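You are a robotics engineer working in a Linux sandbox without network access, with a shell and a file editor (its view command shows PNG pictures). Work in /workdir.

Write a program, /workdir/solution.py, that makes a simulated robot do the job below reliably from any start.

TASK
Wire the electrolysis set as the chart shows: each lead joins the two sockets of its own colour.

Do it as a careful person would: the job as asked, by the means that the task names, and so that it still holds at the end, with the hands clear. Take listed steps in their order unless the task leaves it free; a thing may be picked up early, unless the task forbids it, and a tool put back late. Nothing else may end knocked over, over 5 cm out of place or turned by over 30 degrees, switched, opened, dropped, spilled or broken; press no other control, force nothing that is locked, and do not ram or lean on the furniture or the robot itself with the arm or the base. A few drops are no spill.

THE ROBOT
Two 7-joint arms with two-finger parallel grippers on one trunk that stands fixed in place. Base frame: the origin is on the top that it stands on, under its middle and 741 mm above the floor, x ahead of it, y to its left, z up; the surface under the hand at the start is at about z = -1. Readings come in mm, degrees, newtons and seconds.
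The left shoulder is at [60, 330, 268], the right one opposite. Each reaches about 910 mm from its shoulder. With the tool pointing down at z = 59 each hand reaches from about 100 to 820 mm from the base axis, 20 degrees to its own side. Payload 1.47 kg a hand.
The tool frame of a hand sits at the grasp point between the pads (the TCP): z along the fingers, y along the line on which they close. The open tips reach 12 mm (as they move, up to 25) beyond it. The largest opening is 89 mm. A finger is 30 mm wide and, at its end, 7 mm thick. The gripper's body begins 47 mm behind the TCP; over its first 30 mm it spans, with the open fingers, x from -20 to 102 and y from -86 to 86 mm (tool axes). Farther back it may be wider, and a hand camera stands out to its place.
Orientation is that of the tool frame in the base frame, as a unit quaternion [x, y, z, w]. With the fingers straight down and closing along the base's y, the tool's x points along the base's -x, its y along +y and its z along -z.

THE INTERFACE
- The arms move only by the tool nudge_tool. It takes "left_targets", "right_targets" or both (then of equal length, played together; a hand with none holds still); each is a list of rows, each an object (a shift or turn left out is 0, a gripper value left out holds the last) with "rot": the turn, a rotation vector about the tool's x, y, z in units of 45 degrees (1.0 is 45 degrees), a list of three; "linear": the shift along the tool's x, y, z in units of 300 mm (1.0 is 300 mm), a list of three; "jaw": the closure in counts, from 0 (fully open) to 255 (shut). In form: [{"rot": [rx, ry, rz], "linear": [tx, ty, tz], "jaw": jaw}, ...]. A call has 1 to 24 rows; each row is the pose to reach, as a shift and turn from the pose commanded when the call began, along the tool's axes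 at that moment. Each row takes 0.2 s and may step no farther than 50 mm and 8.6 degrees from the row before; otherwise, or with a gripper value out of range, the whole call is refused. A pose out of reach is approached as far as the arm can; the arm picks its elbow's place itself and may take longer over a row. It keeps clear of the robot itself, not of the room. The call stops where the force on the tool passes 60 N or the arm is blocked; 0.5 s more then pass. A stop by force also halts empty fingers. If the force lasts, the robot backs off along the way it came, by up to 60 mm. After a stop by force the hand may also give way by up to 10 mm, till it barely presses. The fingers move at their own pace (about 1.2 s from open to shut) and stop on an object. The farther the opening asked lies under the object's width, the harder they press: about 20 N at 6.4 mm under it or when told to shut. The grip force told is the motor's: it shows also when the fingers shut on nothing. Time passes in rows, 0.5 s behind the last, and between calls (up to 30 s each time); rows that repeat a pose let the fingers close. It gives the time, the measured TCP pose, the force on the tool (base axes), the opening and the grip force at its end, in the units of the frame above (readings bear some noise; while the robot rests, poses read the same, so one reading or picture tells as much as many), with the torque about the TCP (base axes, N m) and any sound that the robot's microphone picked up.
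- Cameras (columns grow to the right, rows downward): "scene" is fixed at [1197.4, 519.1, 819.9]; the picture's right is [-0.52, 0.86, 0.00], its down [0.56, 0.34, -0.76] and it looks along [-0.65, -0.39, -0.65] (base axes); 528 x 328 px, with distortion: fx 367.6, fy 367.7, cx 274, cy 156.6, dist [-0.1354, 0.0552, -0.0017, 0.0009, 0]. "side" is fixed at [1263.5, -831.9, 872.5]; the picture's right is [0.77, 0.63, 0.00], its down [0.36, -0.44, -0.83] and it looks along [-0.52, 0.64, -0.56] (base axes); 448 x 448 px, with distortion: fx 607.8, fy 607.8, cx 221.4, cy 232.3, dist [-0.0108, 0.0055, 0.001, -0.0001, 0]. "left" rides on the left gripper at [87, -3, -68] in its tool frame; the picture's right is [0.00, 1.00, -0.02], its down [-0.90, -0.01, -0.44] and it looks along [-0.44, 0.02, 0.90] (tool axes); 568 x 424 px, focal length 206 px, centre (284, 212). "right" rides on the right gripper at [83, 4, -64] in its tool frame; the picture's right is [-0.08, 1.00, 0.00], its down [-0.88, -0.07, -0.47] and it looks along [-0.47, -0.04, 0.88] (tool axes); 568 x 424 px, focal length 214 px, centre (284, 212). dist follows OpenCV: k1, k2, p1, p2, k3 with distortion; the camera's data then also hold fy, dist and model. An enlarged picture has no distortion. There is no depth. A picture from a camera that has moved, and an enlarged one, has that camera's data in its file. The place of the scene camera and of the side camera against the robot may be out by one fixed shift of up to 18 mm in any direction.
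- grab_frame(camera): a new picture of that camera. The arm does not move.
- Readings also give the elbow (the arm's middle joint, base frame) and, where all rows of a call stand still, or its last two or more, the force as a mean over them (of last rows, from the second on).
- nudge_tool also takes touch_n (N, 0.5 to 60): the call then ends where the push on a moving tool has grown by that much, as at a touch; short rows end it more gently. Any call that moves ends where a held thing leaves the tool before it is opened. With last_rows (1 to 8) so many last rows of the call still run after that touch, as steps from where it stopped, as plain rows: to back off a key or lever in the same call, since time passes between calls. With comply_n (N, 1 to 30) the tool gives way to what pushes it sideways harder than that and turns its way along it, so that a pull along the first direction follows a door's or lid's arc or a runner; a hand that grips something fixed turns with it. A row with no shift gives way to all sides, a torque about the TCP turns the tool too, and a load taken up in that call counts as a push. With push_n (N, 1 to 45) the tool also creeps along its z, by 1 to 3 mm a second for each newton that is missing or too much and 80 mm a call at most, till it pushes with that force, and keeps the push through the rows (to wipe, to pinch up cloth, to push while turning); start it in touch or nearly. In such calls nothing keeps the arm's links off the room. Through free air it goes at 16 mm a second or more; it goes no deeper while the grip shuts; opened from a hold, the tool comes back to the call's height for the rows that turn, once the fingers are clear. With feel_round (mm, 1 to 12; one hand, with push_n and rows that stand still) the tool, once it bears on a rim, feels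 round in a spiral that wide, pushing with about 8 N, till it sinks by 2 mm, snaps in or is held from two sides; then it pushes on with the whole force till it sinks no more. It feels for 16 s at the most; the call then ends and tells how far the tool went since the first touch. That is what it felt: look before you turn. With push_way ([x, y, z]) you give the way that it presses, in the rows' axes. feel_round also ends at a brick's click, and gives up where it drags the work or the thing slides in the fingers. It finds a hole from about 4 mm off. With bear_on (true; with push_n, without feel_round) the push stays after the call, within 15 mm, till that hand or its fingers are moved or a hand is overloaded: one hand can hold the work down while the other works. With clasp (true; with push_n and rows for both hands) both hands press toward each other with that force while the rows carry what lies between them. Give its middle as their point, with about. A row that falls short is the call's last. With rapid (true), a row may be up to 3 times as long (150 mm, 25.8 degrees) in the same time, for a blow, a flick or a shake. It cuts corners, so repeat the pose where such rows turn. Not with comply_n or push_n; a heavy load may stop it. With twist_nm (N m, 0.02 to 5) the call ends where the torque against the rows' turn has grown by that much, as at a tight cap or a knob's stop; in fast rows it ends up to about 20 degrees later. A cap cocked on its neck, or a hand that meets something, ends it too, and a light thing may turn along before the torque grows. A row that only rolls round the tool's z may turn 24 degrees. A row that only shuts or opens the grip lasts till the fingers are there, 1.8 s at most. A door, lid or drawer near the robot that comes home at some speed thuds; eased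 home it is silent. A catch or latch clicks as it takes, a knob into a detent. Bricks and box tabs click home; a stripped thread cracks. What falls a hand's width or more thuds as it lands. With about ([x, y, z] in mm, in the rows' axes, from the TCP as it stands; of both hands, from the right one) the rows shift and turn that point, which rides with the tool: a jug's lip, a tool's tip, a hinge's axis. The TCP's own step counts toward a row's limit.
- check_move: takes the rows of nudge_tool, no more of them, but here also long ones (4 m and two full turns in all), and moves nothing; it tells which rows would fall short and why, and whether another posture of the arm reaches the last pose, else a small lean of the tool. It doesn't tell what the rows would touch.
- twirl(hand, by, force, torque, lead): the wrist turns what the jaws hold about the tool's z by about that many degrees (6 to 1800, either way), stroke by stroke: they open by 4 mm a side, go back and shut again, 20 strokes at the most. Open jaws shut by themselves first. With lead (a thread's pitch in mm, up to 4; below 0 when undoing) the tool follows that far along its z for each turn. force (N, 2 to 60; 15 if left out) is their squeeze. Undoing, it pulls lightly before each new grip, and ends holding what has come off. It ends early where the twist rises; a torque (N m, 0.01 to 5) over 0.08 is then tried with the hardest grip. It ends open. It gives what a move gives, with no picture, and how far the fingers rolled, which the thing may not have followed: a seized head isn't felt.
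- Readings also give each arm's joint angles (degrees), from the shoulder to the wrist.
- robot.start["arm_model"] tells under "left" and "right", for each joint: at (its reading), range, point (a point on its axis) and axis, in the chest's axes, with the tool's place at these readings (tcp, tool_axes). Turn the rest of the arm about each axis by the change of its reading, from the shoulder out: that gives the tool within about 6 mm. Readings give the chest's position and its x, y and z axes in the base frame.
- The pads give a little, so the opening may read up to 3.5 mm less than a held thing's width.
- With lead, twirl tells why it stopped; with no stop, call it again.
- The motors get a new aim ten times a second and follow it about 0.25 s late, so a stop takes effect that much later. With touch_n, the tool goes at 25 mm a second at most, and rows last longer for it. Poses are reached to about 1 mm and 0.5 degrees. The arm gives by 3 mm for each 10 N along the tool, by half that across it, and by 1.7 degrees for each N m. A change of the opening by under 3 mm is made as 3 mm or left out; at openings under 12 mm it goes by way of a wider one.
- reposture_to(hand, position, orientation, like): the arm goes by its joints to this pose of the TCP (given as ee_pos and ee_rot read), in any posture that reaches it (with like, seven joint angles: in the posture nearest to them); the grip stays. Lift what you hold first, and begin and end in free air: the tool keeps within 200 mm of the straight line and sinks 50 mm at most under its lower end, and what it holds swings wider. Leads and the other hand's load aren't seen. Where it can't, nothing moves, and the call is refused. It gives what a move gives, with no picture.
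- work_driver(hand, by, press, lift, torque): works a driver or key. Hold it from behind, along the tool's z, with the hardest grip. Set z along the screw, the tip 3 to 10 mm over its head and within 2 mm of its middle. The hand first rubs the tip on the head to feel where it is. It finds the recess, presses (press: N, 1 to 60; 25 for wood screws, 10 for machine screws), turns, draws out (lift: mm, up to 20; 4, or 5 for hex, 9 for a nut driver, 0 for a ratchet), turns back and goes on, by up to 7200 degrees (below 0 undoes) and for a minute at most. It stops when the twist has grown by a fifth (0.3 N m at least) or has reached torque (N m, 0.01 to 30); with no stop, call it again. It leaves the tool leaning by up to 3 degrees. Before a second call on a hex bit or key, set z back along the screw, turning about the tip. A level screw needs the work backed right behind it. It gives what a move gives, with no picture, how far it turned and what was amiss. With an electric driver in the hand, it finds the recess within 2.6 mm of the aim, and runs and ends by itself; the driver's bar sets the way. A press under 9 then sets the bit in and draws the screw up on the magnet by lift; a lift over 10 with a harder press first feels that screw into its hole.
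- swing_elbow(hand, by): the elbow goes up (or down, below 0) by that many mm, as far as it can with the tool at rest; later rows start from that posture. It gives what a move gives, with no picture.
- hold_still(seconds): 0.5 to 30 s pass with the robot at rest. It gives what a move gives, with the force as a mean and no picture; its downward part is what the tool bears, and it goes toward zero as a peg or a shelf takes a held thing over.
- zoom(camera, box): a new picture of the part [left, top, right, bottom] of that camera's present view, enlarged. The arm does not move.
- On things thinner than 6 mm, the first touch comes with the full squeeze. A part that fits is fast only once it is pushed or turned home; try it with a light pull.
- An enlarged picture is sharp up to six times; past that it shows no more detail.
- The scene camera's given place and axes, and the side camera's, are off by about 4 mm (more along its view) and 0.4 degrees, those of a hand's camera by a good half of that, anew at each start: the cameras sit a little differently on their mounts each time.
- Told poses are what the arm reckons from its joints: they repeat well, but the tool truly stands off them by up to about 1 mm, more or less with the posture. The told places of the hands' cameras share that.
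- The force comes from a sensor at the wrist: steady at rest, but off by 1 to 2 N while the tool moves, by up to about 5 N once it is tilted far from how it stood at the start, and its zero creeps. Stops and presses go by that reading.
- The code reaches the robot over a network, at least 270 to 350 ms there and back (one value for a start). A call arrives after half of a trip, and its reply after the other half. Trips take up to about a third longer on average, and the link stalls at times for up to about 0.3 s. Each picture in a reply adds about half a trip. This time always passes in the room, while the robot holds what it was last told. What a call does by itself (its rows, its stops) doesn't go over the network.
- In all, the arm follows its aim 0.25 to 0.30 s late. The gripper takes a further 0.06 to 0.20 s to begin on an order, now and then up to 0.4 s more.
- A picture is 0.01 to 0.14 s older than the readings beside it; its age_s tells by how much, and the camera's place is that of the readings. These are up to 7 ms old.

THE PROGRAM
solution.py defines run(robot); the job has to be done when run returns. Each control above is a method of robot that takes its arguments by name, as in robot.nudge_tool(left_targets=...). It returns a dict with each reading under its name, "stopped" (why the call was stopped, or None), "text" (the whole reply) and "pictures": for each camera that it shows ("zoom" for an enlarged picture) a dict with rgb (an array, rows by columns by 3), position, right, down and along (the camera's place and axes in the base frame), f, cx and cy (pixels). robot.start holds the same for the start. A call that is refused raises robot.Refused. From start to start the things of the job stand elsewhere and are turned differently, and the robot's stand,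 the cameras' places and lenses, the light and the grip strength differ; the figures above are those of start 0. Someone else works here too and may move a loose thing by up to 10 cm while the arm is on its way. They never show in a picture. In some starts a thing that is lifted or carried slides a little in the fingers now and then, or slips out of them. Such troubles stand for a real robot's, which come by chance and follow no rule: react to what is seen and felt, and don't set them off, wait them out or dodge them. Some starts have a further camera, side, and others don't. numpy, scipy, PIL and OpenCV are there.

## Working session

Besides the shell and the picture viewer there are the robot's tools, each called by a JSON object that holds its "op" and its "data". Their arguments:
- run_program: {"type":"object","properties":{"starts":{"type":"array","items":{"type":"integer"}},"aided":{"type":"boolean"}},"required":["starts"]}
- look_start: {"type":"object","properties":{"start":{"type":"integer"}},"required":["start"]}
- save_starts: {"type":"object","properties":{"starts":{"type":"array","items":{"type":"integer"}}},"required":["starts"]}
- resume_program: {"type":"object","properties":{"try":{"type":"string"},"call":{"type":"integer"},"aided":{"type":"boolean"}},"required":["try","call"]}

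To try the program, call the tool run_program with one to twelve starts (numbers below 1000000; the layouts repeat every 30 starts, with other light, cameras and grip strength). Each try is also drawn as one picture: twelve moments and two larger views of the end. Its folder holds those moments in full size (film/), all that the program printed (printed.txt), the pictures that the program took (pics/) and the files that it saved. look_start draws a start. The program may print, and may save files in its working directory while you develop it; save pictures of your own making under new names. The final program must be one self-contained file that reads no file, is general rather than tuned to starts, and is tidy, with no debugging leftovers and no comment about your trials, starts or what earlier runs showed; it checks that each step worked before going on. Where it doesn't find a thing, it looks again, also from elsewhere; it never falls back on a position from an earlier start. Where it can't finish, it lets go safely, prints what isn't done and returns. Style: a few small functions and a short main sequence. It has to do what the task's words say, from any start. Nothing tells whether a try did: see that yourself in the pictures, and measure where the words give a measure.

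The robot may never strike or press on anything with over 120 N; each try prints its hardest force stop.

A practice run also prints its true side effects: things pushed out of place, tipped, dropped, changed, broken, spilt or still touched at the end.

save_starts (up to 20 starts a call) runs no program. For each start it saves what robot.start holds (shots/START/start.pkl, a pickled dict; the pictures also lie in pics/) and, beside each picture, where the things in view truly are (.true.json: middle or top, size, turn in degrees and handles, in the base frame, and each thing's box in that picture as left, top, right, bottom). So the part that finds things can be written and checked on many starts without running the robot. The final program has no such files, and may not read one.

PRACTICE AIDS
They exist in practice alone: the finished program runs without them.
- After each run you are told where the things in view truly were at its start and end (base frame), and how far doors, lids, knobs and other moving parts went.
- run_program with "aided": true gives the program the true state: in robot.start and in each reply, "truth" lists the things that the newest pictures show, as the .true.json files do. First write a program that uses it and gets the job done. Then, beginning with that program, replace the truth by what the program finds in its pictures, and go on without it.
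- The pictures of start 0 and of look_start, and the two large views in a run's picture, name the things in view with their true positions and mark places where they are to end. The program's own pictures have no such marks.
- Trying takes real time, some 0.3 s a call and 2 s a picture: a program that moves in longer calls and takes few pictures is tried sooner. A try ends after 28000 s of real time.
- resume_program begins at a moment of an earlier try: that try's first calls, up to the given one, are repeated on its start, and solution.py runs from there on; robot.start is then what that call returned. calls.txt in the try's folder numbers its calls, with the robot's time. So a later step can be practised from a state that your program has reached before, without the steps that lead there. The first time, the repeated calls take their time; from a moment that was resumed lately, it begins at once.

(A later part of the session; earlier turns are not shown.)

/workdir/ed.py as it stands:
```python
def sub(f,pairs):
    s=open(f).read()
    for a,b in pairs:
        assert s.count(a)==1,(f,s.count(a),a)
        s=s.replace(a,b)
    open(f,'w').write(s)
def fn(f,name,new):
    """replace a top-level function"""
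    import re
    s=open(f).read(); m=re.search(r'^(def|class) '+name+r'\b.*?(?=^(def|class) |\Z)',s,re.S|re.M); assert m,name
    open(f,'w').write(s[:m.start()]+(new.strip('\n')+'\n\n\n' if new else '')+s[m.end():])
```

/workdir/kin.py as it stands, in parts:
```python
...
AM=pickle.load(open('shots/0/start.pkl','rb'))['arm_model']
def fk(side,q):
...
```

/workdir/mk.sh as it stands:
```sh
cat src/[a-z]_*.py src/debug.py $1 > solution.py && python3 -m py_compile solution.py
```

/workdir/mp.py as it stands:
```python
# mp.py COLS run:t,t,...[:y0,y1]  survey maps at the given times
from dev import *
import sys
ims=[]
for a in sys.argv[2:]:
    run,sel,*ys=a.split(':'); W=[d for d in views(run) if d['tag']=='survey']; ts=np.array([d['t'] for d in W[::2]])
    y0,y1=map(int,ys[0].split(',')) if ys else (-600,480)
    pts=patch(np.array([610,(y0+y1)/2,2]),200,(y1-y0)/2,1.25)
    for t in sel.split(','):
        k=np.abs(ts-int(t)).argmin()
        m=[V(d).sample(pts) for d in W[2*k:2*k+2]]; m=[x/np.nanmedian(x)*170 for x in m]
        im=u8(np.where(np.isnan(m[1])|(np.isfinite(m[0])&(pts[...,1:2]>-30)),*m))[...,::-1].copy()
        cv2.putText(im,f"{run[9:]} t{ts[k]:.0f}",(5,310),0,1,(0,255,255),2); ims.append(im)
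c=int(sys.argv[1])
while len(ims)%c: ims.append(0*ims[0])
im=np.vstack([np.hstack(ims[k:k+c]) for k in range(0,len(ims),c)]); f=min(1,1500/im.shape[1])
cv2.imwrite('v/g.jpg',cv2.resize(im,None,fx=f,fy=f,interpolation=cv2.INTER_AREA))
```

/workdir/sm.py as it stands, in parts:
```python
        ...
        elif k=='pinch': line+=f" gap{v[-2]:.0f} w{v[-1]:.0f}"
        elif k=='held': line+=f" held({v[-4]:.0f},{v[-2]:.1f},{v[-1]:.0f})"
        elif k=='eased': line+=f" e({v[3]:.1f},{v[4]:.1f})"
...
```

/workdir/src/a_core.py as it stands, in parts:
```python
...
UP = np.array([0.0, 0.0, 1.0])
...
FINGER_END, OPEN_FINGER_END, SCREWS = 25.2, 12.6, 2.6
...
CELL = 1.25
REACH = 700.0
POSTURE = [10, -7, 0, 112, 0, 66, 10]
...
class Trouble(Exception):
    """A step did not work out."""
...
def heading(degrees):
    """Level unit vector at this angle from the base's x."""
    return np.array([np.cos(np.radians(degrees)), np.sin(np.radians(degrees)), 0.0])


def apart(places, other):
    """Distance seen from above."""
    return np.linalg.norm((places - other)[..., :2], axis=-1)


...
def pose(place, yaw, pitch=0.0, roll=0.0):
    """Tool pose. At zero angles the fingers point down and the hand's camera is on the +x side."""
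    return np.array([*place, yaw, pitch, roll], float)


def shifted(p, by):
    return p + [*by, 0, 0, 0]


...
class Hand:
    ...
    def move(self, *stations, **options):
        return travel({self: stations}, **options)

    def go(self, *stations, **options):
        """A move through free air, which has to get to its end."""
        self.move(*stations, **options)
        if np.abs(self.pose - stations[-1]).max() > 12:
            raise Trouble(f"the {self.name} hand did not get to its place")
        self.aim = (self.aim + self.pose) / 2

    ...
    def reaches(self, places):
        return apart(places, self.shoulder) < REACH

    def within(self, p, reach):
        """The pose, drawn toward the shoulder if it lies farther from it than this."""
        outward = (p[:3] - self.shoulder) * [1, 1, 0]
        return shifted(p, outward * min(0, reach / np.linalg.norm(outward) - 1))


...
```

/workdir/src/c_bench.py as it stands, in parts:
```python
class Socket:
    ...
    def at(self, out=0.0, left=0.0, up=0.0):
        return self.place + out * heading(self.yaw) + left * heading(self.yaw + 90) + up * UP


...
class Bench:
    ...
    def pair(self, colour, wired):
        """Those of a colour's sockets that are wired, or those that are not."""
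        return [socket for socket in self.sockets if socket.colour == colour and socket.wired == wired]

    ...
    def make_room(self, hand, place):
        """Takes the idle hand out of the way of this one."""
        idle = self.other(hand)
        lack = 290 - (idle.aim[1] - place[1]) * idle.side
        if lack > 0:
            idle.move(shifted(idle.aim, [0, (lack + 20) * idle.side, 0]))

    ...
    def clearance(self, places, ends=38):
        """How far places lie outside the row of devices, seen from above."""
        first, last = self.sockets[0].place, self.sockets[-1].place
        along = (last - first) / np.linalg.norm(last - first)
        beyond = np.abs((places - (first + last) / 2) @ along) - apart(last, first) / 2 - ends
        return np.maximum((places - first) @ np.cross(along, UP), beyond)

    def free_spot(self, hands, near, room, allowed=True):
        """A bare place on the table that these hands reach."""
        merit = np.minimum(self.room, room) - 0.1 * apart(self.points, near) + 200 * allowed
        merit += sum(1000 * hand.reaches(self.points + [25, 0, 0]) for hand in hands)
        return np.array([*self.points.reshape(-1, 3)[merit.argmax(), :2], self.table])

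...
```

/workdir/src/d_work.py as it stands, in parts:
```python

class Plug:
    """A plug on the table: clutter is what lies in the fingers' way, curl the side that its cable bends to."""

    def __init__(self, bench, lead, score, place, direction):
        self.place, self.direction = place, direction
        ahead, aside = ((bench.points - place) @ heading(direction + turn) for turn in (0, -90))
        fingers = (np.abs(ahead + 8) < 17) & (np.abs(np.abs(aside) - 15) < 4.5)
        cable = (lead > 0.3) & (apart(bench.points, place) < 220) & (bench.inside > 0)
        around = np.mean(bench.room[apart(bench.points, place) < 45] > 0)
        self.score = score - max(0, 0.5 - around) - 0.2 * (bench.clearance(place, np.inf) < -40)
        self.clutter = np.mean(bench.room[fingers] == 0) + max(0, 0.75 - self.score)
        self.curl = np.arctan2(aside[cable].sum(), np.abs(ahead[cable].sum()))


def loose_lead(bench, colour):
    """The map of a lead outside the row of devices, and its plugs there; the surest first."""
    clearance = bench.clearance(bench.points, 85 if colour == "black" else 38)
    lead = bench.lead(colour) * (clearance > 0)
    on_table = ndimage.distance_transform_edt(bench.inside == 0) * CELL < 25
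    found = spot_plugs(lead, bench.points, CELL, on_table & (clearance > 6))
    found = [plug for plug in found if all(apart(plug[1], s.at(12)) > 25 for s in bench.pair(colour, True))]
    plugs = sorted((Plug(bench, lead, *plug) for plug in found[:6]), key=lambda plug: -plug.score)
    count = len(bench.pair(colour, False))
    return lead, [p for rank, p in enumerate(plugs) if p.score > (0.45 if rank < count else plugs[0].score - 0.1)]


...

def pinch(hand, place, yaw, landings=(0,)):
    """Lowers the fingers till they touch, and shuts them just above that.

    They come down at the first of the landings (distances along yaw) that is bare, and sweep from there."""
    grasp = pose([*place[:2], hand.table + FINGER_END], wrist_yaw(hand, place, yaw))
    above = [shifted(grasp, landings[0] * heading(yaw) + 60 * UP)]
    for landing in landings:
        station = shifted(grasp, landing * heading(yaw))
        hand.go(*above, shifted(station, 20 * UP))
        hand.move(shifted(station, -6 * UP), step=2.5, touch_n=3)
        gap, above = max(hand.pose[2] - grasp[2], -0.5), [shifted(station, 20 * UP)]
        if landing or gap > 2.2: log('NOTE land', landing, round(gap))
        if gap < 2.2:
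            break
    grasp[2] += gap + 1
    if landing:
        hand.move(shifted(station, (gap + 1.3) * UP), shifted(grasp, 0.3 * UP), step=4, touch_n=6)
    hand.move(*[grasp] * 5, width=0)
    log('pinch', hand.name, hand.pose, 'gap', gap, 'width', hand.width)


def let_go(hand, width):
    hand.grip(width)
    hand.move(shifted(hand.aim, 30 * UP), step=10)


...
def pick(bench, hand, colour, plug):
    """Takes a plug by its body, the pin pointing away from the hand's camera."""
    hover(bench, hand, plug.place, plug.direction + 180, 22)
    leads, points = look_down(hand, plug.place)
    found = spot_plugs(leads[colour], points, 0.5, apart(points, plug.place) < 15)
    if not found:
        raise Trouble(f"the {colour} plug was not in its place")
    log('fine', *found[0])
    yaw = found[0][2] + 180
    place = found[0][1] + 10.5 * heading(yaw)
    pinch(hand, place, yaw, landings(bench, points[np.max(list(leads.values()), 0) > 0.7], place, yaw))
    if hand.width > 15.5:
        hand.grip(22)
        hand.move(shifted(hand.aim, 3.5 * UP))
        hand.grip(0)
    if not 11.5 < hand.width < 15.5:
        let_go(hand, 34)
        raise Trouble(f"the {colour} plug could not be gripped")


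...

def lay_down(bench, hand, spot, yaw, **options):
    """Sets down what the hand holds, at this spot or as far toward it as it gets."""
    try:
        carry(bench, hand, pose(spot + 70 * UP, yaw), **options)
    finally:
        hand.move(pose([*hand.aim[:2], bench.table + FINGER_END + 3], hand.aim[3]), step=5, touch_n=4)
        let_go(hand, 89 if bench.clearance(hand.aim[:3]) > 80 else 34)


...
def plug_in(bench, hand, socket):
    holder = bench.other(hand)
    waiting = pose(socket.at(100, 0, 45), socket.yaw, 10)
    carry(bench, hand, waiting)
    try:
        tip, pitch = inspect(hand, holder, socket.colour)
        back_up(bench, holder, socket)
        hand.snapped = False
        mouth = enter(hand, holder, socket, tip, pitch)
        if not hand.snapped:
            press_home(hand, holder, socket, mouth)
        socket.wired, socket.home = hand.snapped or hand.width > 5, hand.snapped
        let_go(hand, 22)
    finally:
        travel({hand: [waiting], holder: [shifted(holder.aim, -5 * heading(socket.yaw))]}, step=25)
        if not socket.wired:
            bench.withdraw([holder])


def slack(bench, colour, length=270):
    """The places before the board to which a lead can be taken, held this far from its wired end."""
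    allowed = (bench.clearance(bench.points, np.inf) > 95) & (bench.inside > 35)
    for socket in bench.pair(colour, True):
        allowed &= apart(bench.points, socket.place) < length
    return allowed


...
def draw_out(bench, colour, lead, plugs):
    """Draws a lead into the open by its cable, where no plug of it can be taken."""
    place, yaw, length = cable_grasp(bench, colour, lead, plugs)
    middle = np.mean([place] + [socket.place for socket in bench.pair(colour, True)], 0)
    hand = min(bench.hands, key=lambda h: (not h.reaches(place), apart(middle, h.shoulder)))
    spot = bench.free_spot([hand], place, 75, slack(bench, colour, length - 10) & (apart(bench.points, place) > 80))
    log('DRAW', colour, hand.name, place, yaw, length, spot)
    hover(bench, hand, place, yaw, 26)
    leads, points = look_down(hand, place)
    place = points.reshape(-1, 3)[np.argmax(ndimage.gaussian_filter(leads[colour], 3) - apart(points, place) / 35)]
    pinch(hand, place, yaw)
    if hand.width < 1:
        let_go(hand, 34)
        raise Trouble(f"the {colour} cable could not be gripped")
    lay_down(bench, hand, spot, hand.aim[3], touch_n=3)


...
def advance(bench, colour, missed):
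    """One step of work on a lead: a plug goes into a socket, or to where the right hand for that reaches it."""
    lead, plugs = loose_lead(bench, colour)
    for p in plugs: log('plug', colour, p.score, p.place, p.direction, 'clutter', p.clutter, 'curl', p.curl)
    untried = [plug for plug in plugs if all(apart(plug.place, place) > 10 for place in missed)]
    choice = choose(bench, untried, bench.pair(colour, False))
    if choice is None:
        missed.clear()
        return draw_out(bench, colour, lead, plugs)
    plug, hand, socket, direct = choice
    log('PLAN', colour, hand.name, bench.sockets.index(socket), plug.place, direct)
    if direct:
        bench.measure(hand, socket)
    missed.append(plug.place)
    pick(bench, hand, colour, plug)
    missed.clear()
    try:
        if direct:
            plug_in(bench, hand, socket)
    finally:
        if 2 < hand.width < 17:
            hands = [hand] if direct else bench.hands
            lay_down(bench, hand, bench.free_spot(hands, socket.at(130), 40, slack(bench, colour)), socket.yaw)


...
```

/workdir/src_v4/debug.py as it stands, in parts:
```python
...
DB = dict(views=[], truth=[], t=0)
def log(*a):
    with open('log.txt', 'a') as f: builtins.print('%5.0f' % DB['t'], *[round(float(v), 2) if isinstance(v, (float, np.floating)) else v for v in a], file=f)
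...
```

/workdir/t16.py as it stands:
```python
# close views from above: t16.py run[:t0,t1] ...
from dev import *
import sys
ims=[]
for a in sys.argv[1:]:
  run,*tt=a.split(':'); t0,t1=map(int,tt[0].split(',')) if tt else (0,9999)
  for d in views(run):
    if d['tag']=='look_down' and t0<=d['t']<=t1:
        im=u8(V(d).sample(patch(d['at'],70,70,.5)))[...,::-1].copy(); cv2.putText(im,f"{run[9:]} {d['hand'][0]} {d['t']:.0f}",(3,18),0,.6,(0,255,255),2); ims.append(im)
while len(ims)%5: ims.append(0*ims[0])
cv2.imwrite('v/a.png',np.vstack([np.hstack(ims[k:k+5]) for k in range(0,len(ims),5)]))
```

{"op": "run_program", "data": {"starts": [5,26,7,13], "aided": true}}

```text
start 5: the program ran to its end; ended at 1526 s after 815 calls; force stops 2, the hardest at 72 N; side effects: none; picture: runs/026_start5/film.png
truly, at the start (base frame, mm): red lead middle [690.0, 204.0, 0.0]; red plug middle [692.0, 108.0, 2.0], turned -23.0 degrees; red plug middle [635.0, 101.0, 2.0], turned -19.0 degrees; yellow lead middle [671.0, -392.0, -1.0]; yellow plug middle [689.0, -493.0, 2.0], turned 179.0 degrees; yellow plug middle [631.0, -512.0, 2.0], turned -68.0 degrees; blue lead middle [557.0, -393.0, 0.0]; blue plug middle [571.0, -508.0, 2.0], turned 180.0 degrees; blue plug middle [488.0, -477.0, 2.0], turned -21.0 degrees; black lead middle [531.0, 176.0, 0.0]; black plug middle [539.0, 72.0, 3.0], turned 49.0 degrees; black plug middle [551.0, 84.0, 2.0], turned -143.0 degrees; battery block middle [415.0, -241.0, 35.0], turned 90.0 degrees; hand electrode middle [418.0, 76.0, 41.0], turned 90.0 degrees; wiring chart middle [218.0, -52.0, 124.0], turned 89.0 degrees; needle dock middle [419.0, 180.0, 63.0], turned 90.0 degrees
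truly, at the end (base frame, mm): red lead middle [560.0, 94.0, 15.0]; red plug middle [472.0, -18.0, 36.0], turned 115.0 degrees; red plug middle [474.0, 178.0, 37.0], turned -94.0 degrees; yellow lead middle [553.0, -169.0, 33.0]; yellow plug middle [482.0, -63.0, 37.0], turned -68.0 degrees; yellow plug middle [464.0, -311.0, 37.0], turned -68.0 degrees; blue lead middle [547.0, 52.0, 28.0]; blue plug middle [472.0, 81.0, 37.0], turned 93.0 degrees; blue plug middle [455.0, 23.0, 36.0], turned -74.0 degrees; black lead middle [552.0, -7.0, 24.0]; black plug middle [507.0, -98.0, 37.0], turned -62.0 degrees; black plug middle [533.0, -91.0, 29.0], turned -8.0 degrees; foot switch middle [418.0, -331.0, 36.0], turned 113.0 degrees; needle dock middle [417.0, 180.0, 63.0], turned 88.0 degrees; battery block middle [544.0, -150.0, 28.0], turned -169.0 degrees; hand electrode middle [416.0, 80.0, 41.0], turned 91.0 degrees
truly, parts that move: teal mailer left front ear turns from 90 (shut) to 0 (open) degrees: -0 at the start, -0 to -0 on the way, -0 at the end; teal mailer front wall turns from 90 (shut) to 0 (open) degrees: -0 at the start, -0 to -0 on the way, -0 at the end
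Not plugged home at both ends: black, red, blue, yellow

start 26: the program ran to its end; ended at 926 s after 498 calls; force stops 0; side effects: none; picture: runs/026_start26/film.png
truly, at the start (base frame, mm): red lead middle [545.0, 254.0, -1.0]; red plug middle [602.0, 167.0, 2.0], turned -154.0 degrees; red plug middle [566.0, 147.0, 2.0], turned 25.0 degrees; yellow lead middle [663.0, -237.0, -1.0]; yellow plug middle [676.0, -345.0, 2.0], turned -15.0 degrees; yellow plug middle [581.0, -340.0, 2.0], turned -34.0 degrees; blue lead middle [473.0, -264.0, -2.0]; blue plug middle [530.0, -355.0, 2.0], turned -162.0 degrees; blue plug middle [489.0, -371.0, 2.0], turned 12.0 degrees; black lead middle [552.0, 305.0, 0.0]; black plug middle [606.0, 216.0, 2.0], turned -174.0 degrees; black plug middle [502.0, 192.0, 2.0], turned 164.0 degrees; battery block middle [405.0, -149.0, 39.0], turned 95.0 degrees; foot switch middle [416.0, -257.0, 40.0], turned 95.0 degrees; hand electrode middle [381.0, 185.0, 43.0], turned 95.0 degrees; needle dock middle [372.0, 293.0, 65.0], turned 95.0 degrees
truly, at the end (base frame, mm): red lead middle [510.0, 160.0, 18.0]; red plug middle [443.0, 29.0, 37.0], turned 97.0 degrees; red plug middle [428.0, 282.0, 37.0], turned -91.0 degrees; yellow lead middle [526.0, -130.0, 20.0]; yellow plug middle [438.0, -18.0, 38.0], turned 130.0 degrees; yellow plug middle [458.0, -268.0, 38.0], turned -85.0 degrees; blue lead middle [509.0, 156.0, 26.0]; blue plug middle [433.0, 174.0, 38.0], turned 93.0 degrees; blue plug middle [440.0, 75.0, 37.0], turned -86.0 degrees; black lead middle [540.0, -113.0, 19.0]; black plug middle [451.0, -64.0, 37.0], turned 102.0 degrees; black plug middle [458.0, -161.0, 37.0],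 turned -90.0 degrees; foot switch middle [408.0, -273.0, 37.0], turned 95.0 degrees; hand electrode middle [374.0, 169.0, 42.0], turned 94.0 degrees; needle dock middle [369.0, 277.0, 65.0], turned 95.0 degrees; battery block middle [397.0, -165.0, 36.0], turned 94.0 degrees
All four leads are plugged in.

start 7: the program ran to its end; ended at 784 s after 424 calls; force stops 0; side effects: none; picture: runs/026_start7/film.png
truly, at the start (base frame, mm): red lead middle [645.0, 255.0, -2.0]; red plug middle [611.0, 145.0, 1.0], turned 155.0 degrees; red plug middle [601.0, 176.0, 1.0], turned -10.0 degrees; yellow lead middle [624.0, -344.0, 0.0]; yellow plug middle [677.0, -452.0, 1.0], turned -168.0 degrees; yellow plug middle [607.0, -460.0, 1.0], turned -165.0 degrees; blue lead middle [561.0, -337.0, -2.0]; blue plug middle [532.0, -432.0, 1.0], turned 133.0 degrees; blue plug middle [469.0, -411.0, 1.0], turned -44.0 degrees; black lead middle [559.0, 215.0, -3.0]; black plug middle [580.0, 131.0, 1.0], turned -16.0 degrees; black plug middle [555.0, 101.0, 1.0], turned -55.0 degrees; battery block middle [385.0, -173.0, 36.0], turned 89.0 degrees; foot switch middle [384.0, -279.0, 36.0], turned 89.0 degrees; electrolysis unit middle [386.0, -10.0, 46.0], turned 89.0 degrees; hand electrode middle [388.0, 154.0, 41.0], turned 89.0 degrees
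truly, at the end (base frame, mm): red lead middle [521.0, 134.0, 18.0]; red plug middle [440.0, 12.0, 37.0], turned 94.0 degrees; red plug middle [445.0, 260.0, 37.0], turned -94.0 degrees; yellow lead middle [512.0, -151.0, 19.0]; yellow plug middle [431.0, -35.0, 37.0], turned 87.0 degrees; yellow plug middle [432.0, -282.0, 37.0], turned 90.0 degrees; blue lead middle [531.0, 118.0, 19.0]; blue plug middle [446.0, 153.0, 37.0], turned 90.0 degrees; blue plug middle [441.0, 60.0, 37.0], turned -96.0 degrees; black lead middle [528.0, -133.0, 18.0]; black plug middle [439.0, -83.0, 37.0], turned -111.0 degrees; black plug middle [442.0, -175.0, 37.0], turned -95.0 degrees; foot switch middle [380.0, -281.0, 36.0], turned 89.0 degrees; needle dock middle [385.0, 260.0, 65.0], turned 90.0 degrees; hand electrode middle [386.0, 154.0, 41.0], turned 89.0 degrees; battery block middle [380.0, -174.0, 36.0], turned 89.0 degrees
truly, parts that move: teal mailer front wall turns from 90 (shut) to 0 (open) degrees: -0 at the start, -0 to -0 on the way, -0 at the end; teal mailer left front ear turns from 90 (shut) to 0 (open) degrees: -0 at the start, -0 to -0 on the way, -0 at the end
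All four leads are plugged in.

start 13: the program ran to its end; ended at 988 s after 521 calls; force stops 0; side effects: none; picture: runs/026_start13/film.png
truly, at the start (base frame, mm): red lead middle [613.0, 106.0, -5.0]; red plug middle [573.0, 32.0, -2.0], turned 27.0 degrees; red plug middle [586.0, 2.0, -3.0], turned -86.0 degrees; yellow lead middle [657.0, -425.0, -7.0]; yellow plug middle [676.0, -546.0, -3.0], turned -29.0 degrees; yellow plug middle [622.0, -527.0, -3.0], turned -14.0 degrees; blue lead middle [545.0, -434.0, -5.0]; blue plug middle [500.0, -534.0, -3.0], turned -24.0 degrees; blue plug middle [527.0, -523.0, -3.0], turned -20.0 degrees; black lead middle [586.0, 176.0, -6.0]; black plug middle [655.0, 93.0, -3.0], turned 148.0 degrees; black plug middle [608.0, 76.0, -3.0], turned 162.0 degrees; battery block middle [393.0, -246.0, 30.0], turned 88.0 degrees; foot switch middle [389.0, -348.0, 31.0], turned 88.0 degrees; electrolysis unit middle [400.0, -89.0, 41.0], turned 88.0 degrees; hand electrode middle [406.0, 68.0, 36.0], turned 88.0 degrees
truly, at the end (base frame, mm): red lead middle [529.0, 113.0, 19.0]; red plug middle [438.0, 42.0, 30.0], turned -20.0 degrees; red plug middle [463.0, 169.0, 32.0], turned -93.0 degrees; yellow lead middle [657.0, -425.0, -7.0]; yellow plug middle [676.0, -546.0, -3.0], turned -29.0 degrees; yellow plug middle [622.0, -527.0, -3.0], turned -14.0 degrees; blue lead middle [545.0, -434.0, -5.0]; blue plug middle [500.0, -534.0, -3.0], turned -24.0 degrees; blue plug middle [527.0, -523.0, -3.0], turned -20.0 degrees; black lead middle [526.0, 74.0, 23.0]; black plug middle [573.0, -39.0, 24.0], turned 164.0 degrees; black plug middle [523.0, 19.0, 27.0], turned -55.0 degrees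; foot switch middle [389.0, -347.0, 31.0], turned 88.0 degrees; needle dock middle [407.0, 171.0, 58.0], turned 88.0 degrees; battery block middle [555.0, -97.0, 23.0], turned 163.0 degrees; hand electrode middle [396.0, 96.0, 36.0], turned 96.0 degrees
Stopped: a hand did not get to where it overlooks the table
Not plugged home at both ends: blue, yellow
```

```bash
cd /workdir; python3 sm.py 026_start26 026_start7; python3 sm.py -a 026_start5 | head -6; python3 sm.py -a 026_start13 | head -9; python3 mp.py 4 026_start5:150,230,310,400:-330,330 026_start13:50,130,215,300,380,460,540,620:-330,330
```

```text
== 026_start26 12 steps
47 blu f9 (534,-355) gap0 w13 [NOTE 1 5 11 14 18 20 18 18 18 20 23]
128 blu f9 (468,-380) gap-0 w13 [NOTE 5 13 23 28] [T: the right hand did not get to its place]
192 blu f9 (659,-504) gap0 w13 [NOTE 0 1 3 0 0 0]
270 bla l2 (606,214) gap0 w13 held(-22,20.5,-1) hole(-0.1,1.1,0.25) P(12mm,20N,S) e(0.3,0.5)
651 blu r6 (595,-160) relay [NOTE land -24 0] gap0 w13
== 026_start7 10 steps
60 bla l2 (580,130) [NOTE land 0 6 land -24 13 land 24 14 land 0 6] gap6 w14 held(-23,24.5,1) P(12mm,18N,S) e(0.7,0.5)
142 DRAW bla r (524,9) gap0 w3
178 bla r1 (491,112) gap0 w14 held(-22,19.8,0) P(3mm,13N) e(0.6,-0.3) P(12mm,21N,S) e(0.8,-0.9)
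268 red l4 (622,142) [NOTE land 24 1] gap1 w14 held(-28,19.5,-1) P(17mm,14N,S) e(-1.1,0.4)
501 blu r6 (571,-164) relay [NOTE land -24 0] gap0 w14
== 026_start5 39 steps
62 bla r2 (552,85) [NOTE land 40 0] gap0 w14 held(-21,21.2,-10) [T: the black plug sat badly in the fingers]
117 bla r1 (575,-154) [NOTE land -52 0] gap0 w13 held(-22,20.5,2) P(11mm,22N,S) e(1.1,0.2)
193 bla r2 (580,-149) gap0 w13 held(-22,19.8,-6) P(12mm,20N,S) e(2.9,0.9)
267 red l7 (638,104) gap0 w13 held(-22,19.8,-1) P(15mm,18N,S) e(0.0,0.3)
340 red l4 (690,92) gap0 w13 held(-22,19.8,0) P(16mm,18N,S) e(-0.9,0.2)
== 026_start13 25 steps
62 bla r2 (609,74) [NOTE land 40 0] gap0 w13 held(-25,16.8,-1) P(10mm,12N,S) e(1.2,-0.5)
143 bla l1 (684,106) relay [NOTE land 40 0] gap0 w13
185 bla r1 (536,-136) [NOTE land 56 0] gap0 w4 [T: the black plug could not be gripped]
213 bla r1 (500,-118) [NOTE land 56 0] gap0 w7 [T: the black plug could not be gripped]
250 DRAW bla r (518,-38) gap0 w3
286 bla r1 (560,-230) [NOTE land -52 0] gap0 w13 held(-17,8.0,-7) [T: the black plug sat badly in the fingers]
337 bla r1 (575,-270) [NOTE land 0 4 land 24 0] gap0 w12 held(-24,14.5,-16) [T: the black plug sat badly in the fingers]
391 bla r1 (522,-276) [NOTE land 0 4 land -44 5 land 24 4 land 0 4] gap4 w13 held(-20,23.8,-22) [T: the black plug sat badly in the fingers]
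```

View /workdir/v/g.jpg

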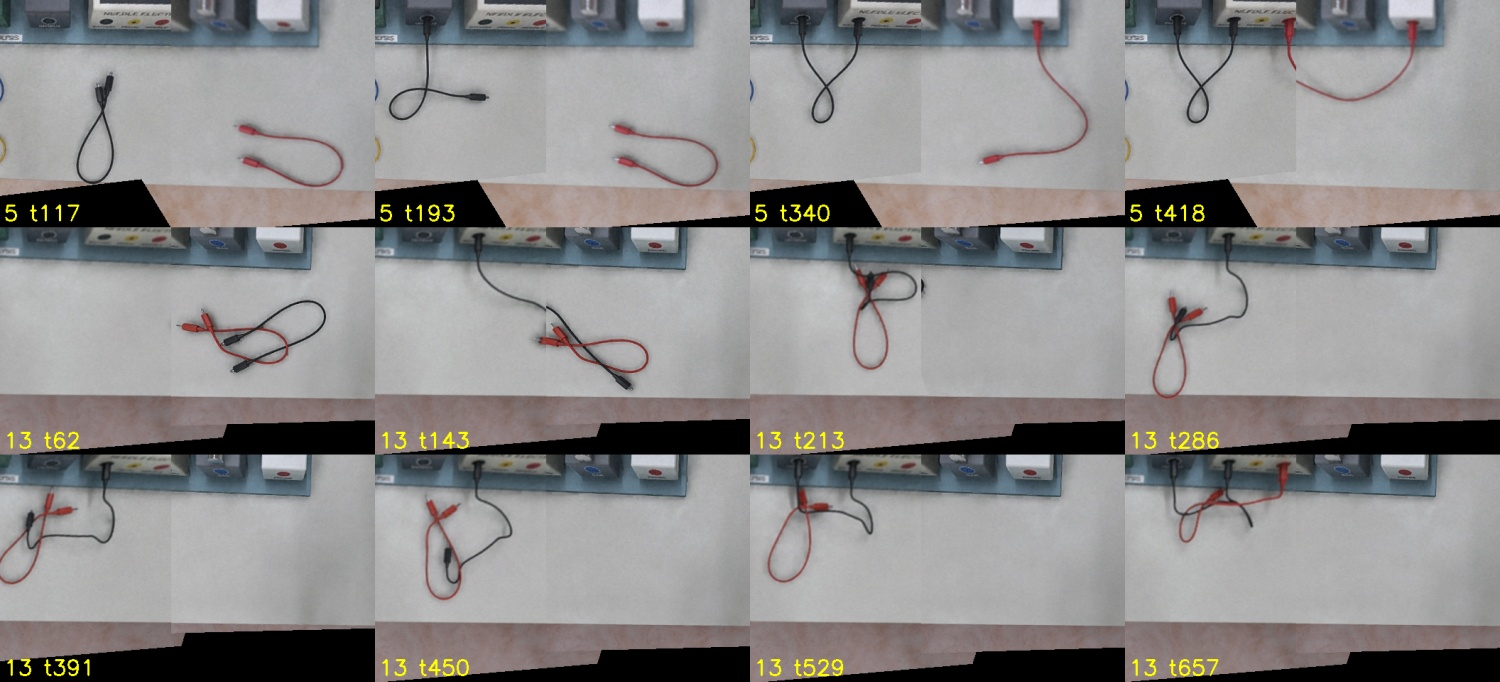

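```bash
cd /workdir && python3 sm.py -a 026_start5 | sed -n '7,15p'; python3 mp.py 4 026_start5:560,640,700,780:-450,210; python3 t16.py 026_start13:60,160 026_start7:60,80 026_start7:268,290 026_start5:60,80; python3 - <<'E'
import cv2,numpy as np
a=cv2.imread('v/g.jpg'); b=cv2.imread('v/a.png'); cv2.imwrite('v/g.jpg',np.vstack([a,cv2.resize(b,(1500,300))]))
E
```

```text
418 blu r5 (488,-479) gap0 w13 held(-23,19.5,0) P(15mm,20N,S) e(-0.3,0.6)
496 blu r6 (601,-229) relay [NOTE land 32 0] gap0 w13
531 blu l6 (590,28) [NOTE land 40 2] gap2 w8 [T: the blue plug could not be gripped]
566 blu l6 (548,-19) gap0 w13 held(-23,19.8,-7) P(16mm,18N,S) e(-2.3,0.1)
643 yel r0 (634,-501) gap0 w13 held(-22,20.0,1) P(32mm,15N,S) e(0.2,0.8)
724 yel r3 (688,-491) [T: a yellow socket was not in its place]
733 yel r3 (688,-492) gap0 w13 held(-22,20.0,1) [landed 19.45] [>> right [ 640. -140. 66. 25. -0. 0.] stopped in row 3 (right hand): the force on the tool changed by as much ] [T: there was no room behind a device]
795 yel r3 (625,-134) [T: the yellow plug was not in its place]
812 DRAW yel r (656,-161) gap0 w3
```

View /workdir/v/g.jpg

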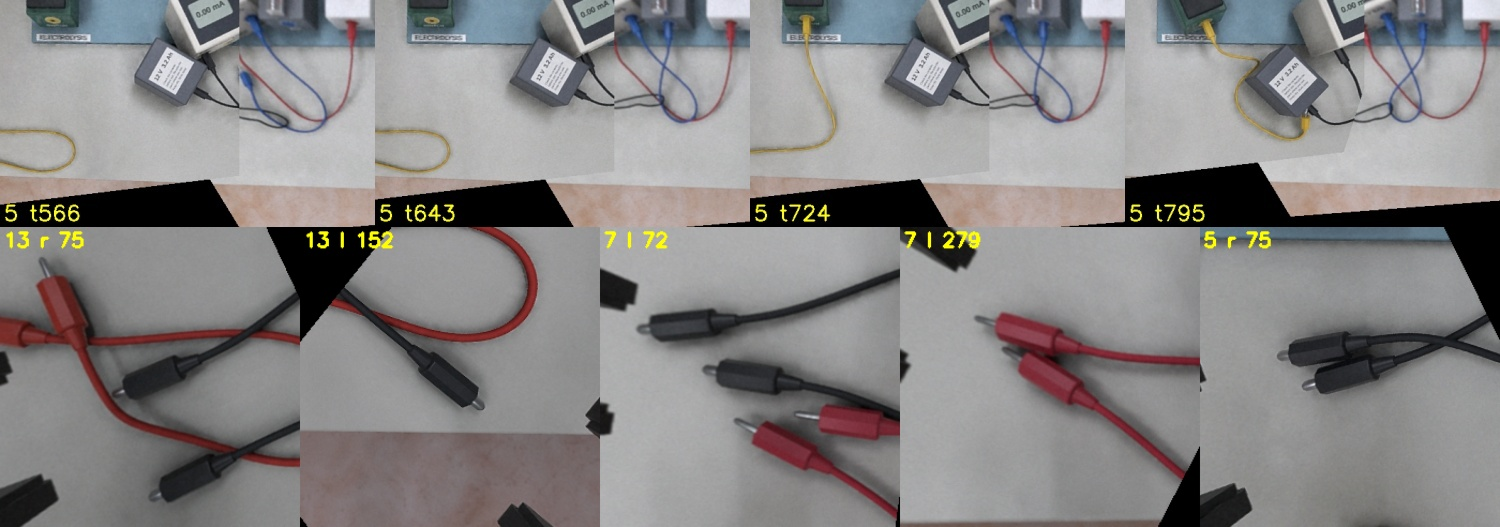

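```bash
cd /workdir && python3 mp.py 4 026_start5:496,531:-450,210 026_start7:501:-400,260 026_start26:651:-400,260; python3 t16.py 026_start5:496,550 026_start7:501,520 026_start26:651,670 026_start13:185,205; python3 - <<'E'
import cv2,numpy as np
a=cv2.imread('v/g.jpg'); b=cv2.imread('v/a.png'); cv2.imwrite('v/g.jpg',np.vstack([a,cv2.resize(b,(1500,300))]))
j=np.loadtxt('runs/026_start5/joints.txt'); j=j[(j[:,1]>505)&(j[:,1]<530)]
print('; '.join(' '.join('%.0f'%v for v in x[[0,1,2,3,4,5,18,19,20]])+' %.1f'%x[21] for x in j))
E
```

```text
-1 508 616 -192 21 68 0 -0 0 21.6; -1 510 602 -221 22 68 -1 1 0 22.0; -1 512 602 -221 22 68 0 1 0 12.7; 1 515 535 352 310 -0 1 -0 0 88.8; -1 519 627 38 62 -1 -3 -7 -1 12.7; -1 521 627 37 31 -1 -1 -4 1 12.7; -1 524 627 37 31 -1 0 0 0 88.8; -1 525 627 37 62 -1 0 0 -0 88.8; -1 527 628 37 191 -1 0 -0 0 88.8; 1 530 534 231 310 -0 0 0 0 88.8; -1 530 537 -291 309 0 0 0 -0 88.8
```

View /workdir/v/g.jpg

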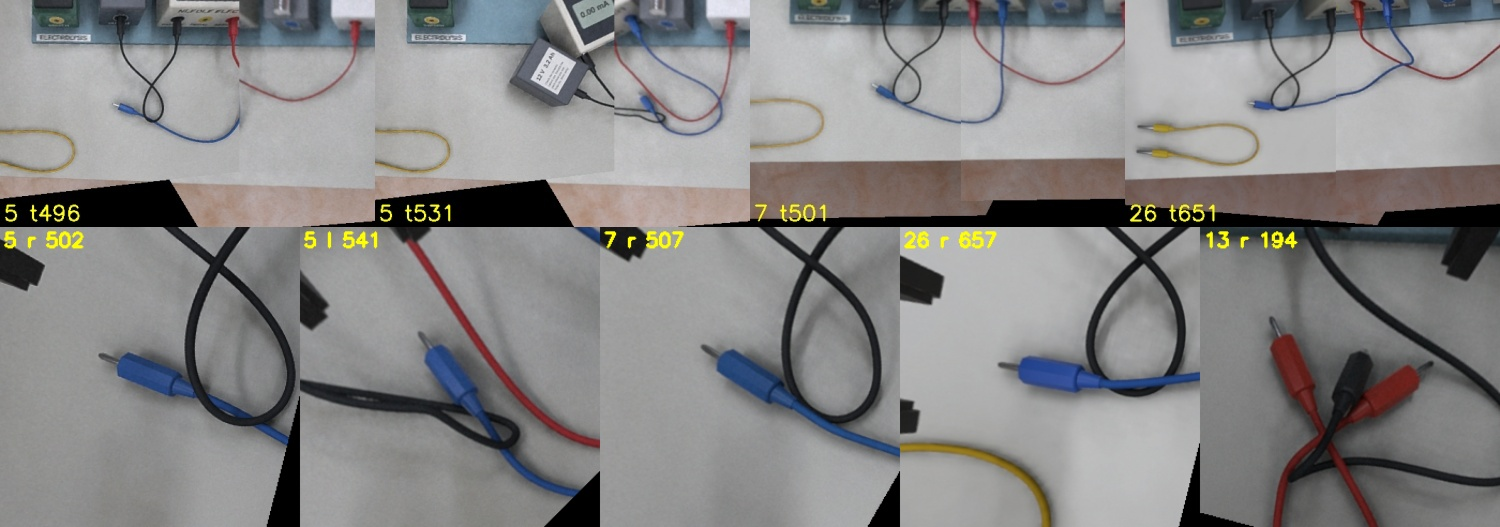

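```bash
cd /workdir && cat kin.py | head -40
```

```text
import pickle,numpy as np
from scipy.spatial.transform import Rotation as Rot
AM=pickle.load(open('shots/0/start.pkl','rb'))['arm_model']
def fk(side,q):
    m=AM[side];R=Rot.identity();t=np.zeros(3);pts=[];ax=[]
    for a0,p,a,qq in zip(m['at'],m['point'],m['axis'],q):
        p=np.array(p);a=np.array(a)
        pts.append(R.apply(p)+t);ax.append(R.apply(a))
        D=Rot.from_rotvec(a*np.radians(qq-a0))
        t=t+R.apply(p-D.apply(p));R=R*D
    pts.append(R.apply(m['tcp'])+t)
    return np.array(pts)+[0,0,268.1],np.array(ax),R.apply(m['tool_axes'])
if __name__=='__main__':
    np.set_printoptions(precision=0,suppress=True)
    print(fk('left',[50.2, 7.8, 6.0, 124.1, 45.6, 25.3, -72.0])[0])
    print(fk('right',[82.1, 15.9, -72.7, 143.0, 27.3, 35.2, -12.8])[0])
```

```bash
cd /workdir && python3 - <<'E'
from kin import *
np.set_printoptions(precision=0,suppress=True)
print(AM['right']['range'])
p=fk('right',[0,0,0,90,0,90,0])[0]; print(p[[1,3,5,7]].round().tolist())
best={}
for j2 in range(-30,100):
  for j4 in range(0,140):
    t=fk('right',[0,j2,0,j4,0,180-j2-j4,0])[0][-1] if (j2%2==0 and j4%2==0) else None
    if t is not None and 180-j2-j4<AM['right']['range'][5][1]-3:
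        k=int(round(t[2]/40))*40
        if t[0]-60>best.get(k,[0])[0]: best[k]=(round(t[0]-60),j2,j4,180-j2-j4)
print({k:best[k] for k in range(0,440,40)})
E
```

```text
[[-175.0, 175.0], [-116.0, 118.0], [-175.0, 175.0], [-3.0, 181.0], [-175.0, 175.0], [-95.0, 178.0], [-175.0, 175.0]]
[[60.0, -330.0, 268.0], [112.0, -330.0, 561.0], [455.0, -330.0, 639.0], [531.0, -330.0, 392.0]]
{0: (725, 80, 24, 76), 40: (725, 78, 24, 78), 80: (724, 78, 20, 82), 120: (720, 72, 24, 84), 160: (712, 68, 24, 88), 200: (705, 64, 26, 90), 240: (692, 60, 26, 94), 280: (677, 56, 26, 98), 320: (660, 58, 16, 106), 360: (641, 52, 20, 108), 400: (613, 52, 12, 116)}
```

```bash
cd /workdir && cp -r src src_v5 && python3 - <<'E'
from ed import *
f='src/d_work.py'
sub('src/a_core.py',[('REACH = 700.0','REACH, HIGH_REACH, HANG = 700.0, 625.0, 345.0')])
fn(f,'Plug','''
class Plug:
    """A plug on the table; clutter is how much lies in the fingers' way."""

    def __init__(self, bench, score, place, direction):
        self.place, self.direction = place, direction
        ahead, aside = ((bench.points - place) @ heading(direction + turn) for turn in (0, -90))
        fingers = (np.abs(ahead + 8) < 17) & (np.abs(np.abs(aside) - 15) < 4.5)
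        around = np.mean(bench.room[apart(bench.points, place) < 45] > 0)
        self.score = score - max(0, 0.5 - around) - 0.2 * (bench.clearance(place, np.inf) < 0)
        self.clutter = np.mean(bench.room[fingers] == 0) + max(0, 0.75 - self.score)
''')
sub(f,[('Plug(bench, lead, *plug)','Plug(bench, *plug)')])
fn(f,'landings','''
def landings(bench, leads, colour, points, place, yaw):
    """Distances along yaw from a grasp at which the fingers may come down clear of all leads; the best first."""
    along, aside = ((points - place) @ heading(yaw + turn) for turn in (0, 90))
    blocked = np.any([(lead > 0.7) & (np.abs(aside) >= 10.5 * (c == colour)) for c, lead in leads.items()], 0)
    blocks = along[blocked & (np.abs(aside) < 18.5)]
    cost = {d: np.sum(np.abs(blocks - d) < (20 if d else 14)) + abs(d) + 30 * (d != 0) for d in range(-52, 57, 4)
            if d == 0 or abs(d) > 20 and bench.clearance(place + d * heading(yaw)) > 52}
    best = {min([d for d in cost if d * way > 0] or [0], key=cost.get) for way in (-1, 0, 1)}
    order = sorted(best, key=cost.get)
    return order + [0] * (order[-1] != 0)
''')
sub(f,[('landings(bench, points[np.max(list(leads.values()), 0) > 0.7], place, yaw)','landings(bench, leads, colour, points, place, yaw)')])
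fn(f,'carry','''
def carry(bench, hand, goal):
    """Lifts what the hand holds and takes it to the goal, giving way if its cable catches on something."""
    bench.make_room(hand, goal)
    start = hand.aim.copy()
    if not hand.move(shifted(start, max(0, hand.table + 65 - start[2]) * UP), goal, step=22, touch_n=3):
        back = start - hand.aim
        hand.move(hand.aim + back * 25 / max(25, np.linalg.norm(back[:3])))
        raise Trouble("a lead caught on something or slipped out of the fingers")


def fly_over(bench, hand, socket, waiting):
    """Lifts a free lead clear of the others and lowers it so that its far plug lies ready for the second socket."""
    second = next(s for s in bench.pair(socket.colour, False) if s is not socket)
    overhang, toward = 40 * heading(socket.yaw), np.sign(second.place[1] - socket.place[1])
    allowed = slack(bench, socket.colour) & (apart(bench.points, socket.place) < 275)
    allowed &= apart(bench.points - overhang, hand.shoulder) < HIGH_REACH
    handy = np.any([h.reaches(bench.points + overhang) for h in bench.hands if serves(bench, h, second)], 0)
    merit = allowed * (2 + 0.3 * handy + np.minimum(apart(bench.points, waiting[:3]), 150) / 300)
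    spot = bench.free_spot([], socket.at(140, 230 * toward), 50, merit)
    log('NOTE tail', spot[:2].round())
    carry(bench, hand, hand.within(pose([*hand.aim[:2], hand.table + HANG], hand.aim[3]), HIGH_REACH))
    bench.make_room(hand, min(spot, waiting, key=lambda place: place[1] * hand.side))
    hand.go(hand.within(pose(spot - overhang + HANG * UP, socket.yaw), HIGH_REACH), step=18)
    DB['snap'](hand)
    hand.go(shifted(hand.aim, -60 * UP), waiting, step=18)
''')
fn(f,'lay_down','''
def lay_down(bench, hand, spot, yaw):
    """Sets down what the hand holds, at this spot or as far toward it as it gets."""
    try:
        carry(bench, hand, pose(spot + 70 * UP, yaw))
    finally:
        hand.move(pose([*hand.aim[:2], hand.table + FINGER_END + 3], hand.aim[3]), step=8, touch_n=4)
        let_go(hand, 89 if bench.clearance(hand.aim[:3]) > 80 else 34)
''')
sub(f,[('lay_down(bench, hand, spot, hand.aim[3], touch_n=3)','lay_down(bench, hand, spot, hand.aim[3])'),
('''    carry(bench, hand, waiting)
''','''    if bench.pair(socket.colour, True):
        carry(bench, hand, waiting)
    else:
        fly_over(bench, hand, socket, waiting)
''')])
fn(f,'choose','''
def serves(bench, hand, socket):
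    """Whether this hand can push a plug into the socket while the other one holds the device."""
    return (bench.sockets.index(socket) - 3.5) * hand.side > -2 and hand.reaches(socket.at(140, -15 * hand.side))


def choose(bench, plugs, sockets):
    """The best (plug, hand, socket), or None."""
    def cost(option):
        plug, hand, socket = option
        way = apart(plug.place, socket.place) / 500 - (plug.place[1] + socket.place[1]) * hand.side / 1000
        return 3 * (not serves(bench, hand, socket)) + 5 * plug.clutter + way

    options = [(plug, hand, socket) for plug, hand, socket in itertools.product(plugs, bench.hands, sockets)
               if hand.reaches(plug.place - [10, 0, 0]) and bench.clearance(plug.place) > 50]
    return min(options, key=cost, default=None)
''')
sub(f,[('''    plug, hand, socket, direct = choice
''','''    plug, hand, socket = choice
    direct = serves(bench, hand, socket)
''')])
open('src/debug.py','a').write('''DB['snap'] = lambda hand: hand.robot.zoom(camera='scene', box=[120, 60, 400, 270])
''')
sub('sm.py',[("held({v[-4]:.0f},{v[-2]:.1f},{v[-1]:.0f})\"","held({v[-4]:.0f},{v[-2]:.0f},{v[-1]:.0f}{'' if v[1]>2.8 else ' s%.1f'%v[1]})\"")])
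E
sh mk.sh
```

```text
(no output)
```

{"op": "run_program", "data": {"starts": [13,5]}}

```text
start 13: the program crashed; ended at 63 s after 27 calls; force stops 0; side effects: none; picture: runs/027_start13/film.png
truly, at the start (base frame, mm): red lead middle [613.0, 106.0, -5.0]; red plug middle [573.0, 32.0, -2.0], turned 27.0 degrees; red plug middle [586.0, 2.0, -3.0], turned -86.0 degrees; yellow lead middle [657.0, -425.0, -7.0]; yellow plug middle [676.0, -546.0, -3.0], turned -29.0 degrees; yellow plug middle [622.0, -527.0, -3.0], turned -14.0 degrees; blue lead middle [545.0, -434.0, -5.0]; blue plug middle [500.0, -534.0, -3.0], turned -24.0 degrees; blue plug middle [527.0, -523.0, -3.0], turned -20.0 degrees; black lead middle [586.0, 176.0, -6.0]; black plug middle [655.0, 93.0, -3.0], turned 148.0 degrees; black plug middle [608.0, 76.0, -3.0], turned 162.0 degrees; battery block middle [393.0, -246.0, 30.0], turned 88.0 degrees; foot switch middle [389.0, -348.0, 31.0], turned 88.0 degrees; electrolysis unit middle [400.0, -89.0, 41.0], turned 88.0 degrees; hand electrode middle [406.0, 68.0, 36.0], turned 88.0 degrees
truly, at the end (base frame, mm): red lead middle [613.0, 106.0, -5.0]; red plug middle [573.0, 32.0, -2.0], turned 27.0 degrees; red plug middle [586.0, 2.0, -3.0], turned -86.0 degrees; yellow lead middle [657.0, -425.0, -7.0]; yellow plug middle [676.0, -546.0, -3.0], turned -29.0 degrees; yellow plug middle [622.0, -527.0, -3.0], turned -14.0 degrees; blue lead middle [545.0, -434.0, -5.0]; blue plug middle [500.0, -534.0, -3.0], turned -24.0 degrees; blue plug middle [527.0, -523.0, -3.0], turned -20.0 degrees; black lead middle [586.0, 176.0, -6.0]; black plug middle [655.0, 93.0, -3.0], turned 148.0 degrees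; black plug middle [608.0, 76.0, -3.0], turned 162.0 degrees; battery block middle [393.0, -246.0, 30.0], turned 88.0 degrees; needle dock middle [410.0, 170.0, 58.0], turned 88.0 degrees; foot switch middle [389.0, -348.0, 31.0], turned 88.0 degrees; hand electrode middle [406.0, 68.0, 36.0], turned 88.0 degrees
Traceback (most recent call last):
  File "solution.py", line 1020, in run
    wire(bench, colour)
    ~~~~^^^^^^^^^^^^^^^
  File "solution.py", line 986, in wire
    worked = attempt(bench.survey, LOOKOUTS[mishaps % len(LOOKOUTS)]) and attempt(advance, bench, colour, missed)
                                                                          ~~~~~~~^^^^^^^^^^^^^^^^^^^^^^^^^^^^^^^^
  File "solution.py", line 952, in attempt
    return step(*things) in (None, True)
           ~~~~^^^^^^^^^
  File "solution.py", line 926, in advance
    for p in plugs: log('plug', colour, p.score, p.place, p.direction, 'clutter', p.clutter, 'curl', p.curl)
                                                                                                     ^^^^^^
AttributeError: 'Plug' object has no attribute 'curl'

start 5: the program crashed; ended at 56 s after 27 calls; force stops 0; side effects: none; picture: runs/027_start5/film.png
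truly, at the start (base frame, mm): red lead middle [690.0, 204.0, 0.0]; red plug middle [692.0, 108.0, 2.0], turned -23.0 degrees; red plug middle [635.0, 101.0, 2.0], turned -19.0 degrees; yellow lead middle [671.0, -392.0, -1.0]; yellow plug middle [689.0, -493.0, 2.0], turned 179.0 degrees; yellow plug middle [631.0, -512.0, 2.0], turned -68.0 degrees; blue lead middle [557.0, -393.0, 0.0]; blue plug middle [571.0, -508.0, 2.0], turned 180.0 degrees; blue plug middle [488.0, -477.0, 2.0], turned -21.0 degrees; black lead middle [531.0, 176.0, 0.0]; black plug middle [539.0, 72.0, 3.0], turned 49.0 degrees; black plug middle [551.0, 84.0, 2.0], turned -143.0 degrees; battery block middle [415.0, -241.0, 35.0], turned 90.0 degrees; hand electrode middle [418.0, 76.0, 41.0], turned 90.0 degrees; wiring chart middle [218.0, -52.0, 124.0], turned 89.0 degrees; needle dock middle [419.0, 180.0, 63.0], turned 90.0 degrees
truly, at the end (base frame, mm): red lead middle [690.0, 204.0, 0.0]; red plug middle [692.0, 108.0, 2.0], turned -23.0 degrees; red plug middle [635.0, 101.0, 2.0], turned -19.0 degrees; yellow lead middle [671.0, -392.0, -1.0]; yellow plug middle [689.0, -493.0, 2.0], turned 179.0 degrees; yellow plug middle [631.0, -512.0, 2.0], turned -68.0 degrees; blue lead middle [557.0, -393.0, 0.0]; blue plug middle [571.0, -508.0, 2.0], turned 180.0 degrees; blue plug middle [488.0, -477.0, 2.0], turned -21.0 degrees; black lead middle [531.0, 176.0, 0.0]; black plug middle [539.0, 72.0, 3.0], turned 49.0 degrees; black plug middle [551.0, 84.0, 2.0], turned -143.0 degrees; battery block middle [415.0, -241.0, 35.0], turned 90.0 degrees; foot switch middle [415.0, -345.0, 36.0], turned 90.0 degrees; needle dock middle [419.0, 180.0, 63.0], turned 90.0 degrees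; hand electrode middle [418.0, 76.0, 41.0], turned 90.0 degrees
truly, parts that move: teal mailer left front ear turns from 90 (shut) to 0 (open) degrees: -0 at the start, -0 to -0 on the way, -0 at the end
Traceback (most recent call last):
  File "solution.py", line 1020, in run
    wire(bench, colour)
    ~~~~^^^^^^^^^^^^^^^
  File "solution.py", line 986, in wire
    worked = attempt(bench.survey, LOOKOUTS[mishaps % len(LOOKOUTS)]) and attempt(advance, bench, colour, missed)
                                                                          ~~~~~~~^^^^^^^^^^^^^^^^^^^^^^^^^^^^^^^^
  File "solution.py", line 952, in attempt
    return step(*things) in (None, True)
           ~~~~^^^^^^^^^
  File "solution.py", line 926, in advance
    for p in plugs: log('plug', colour, p.score, p.place, p.direction, 'clutter', p.clutter, 'curl', p.curl)
                                                                                                     ^^^^^^
AttributeError: 'Plug' object has no attribute 'curl'
```

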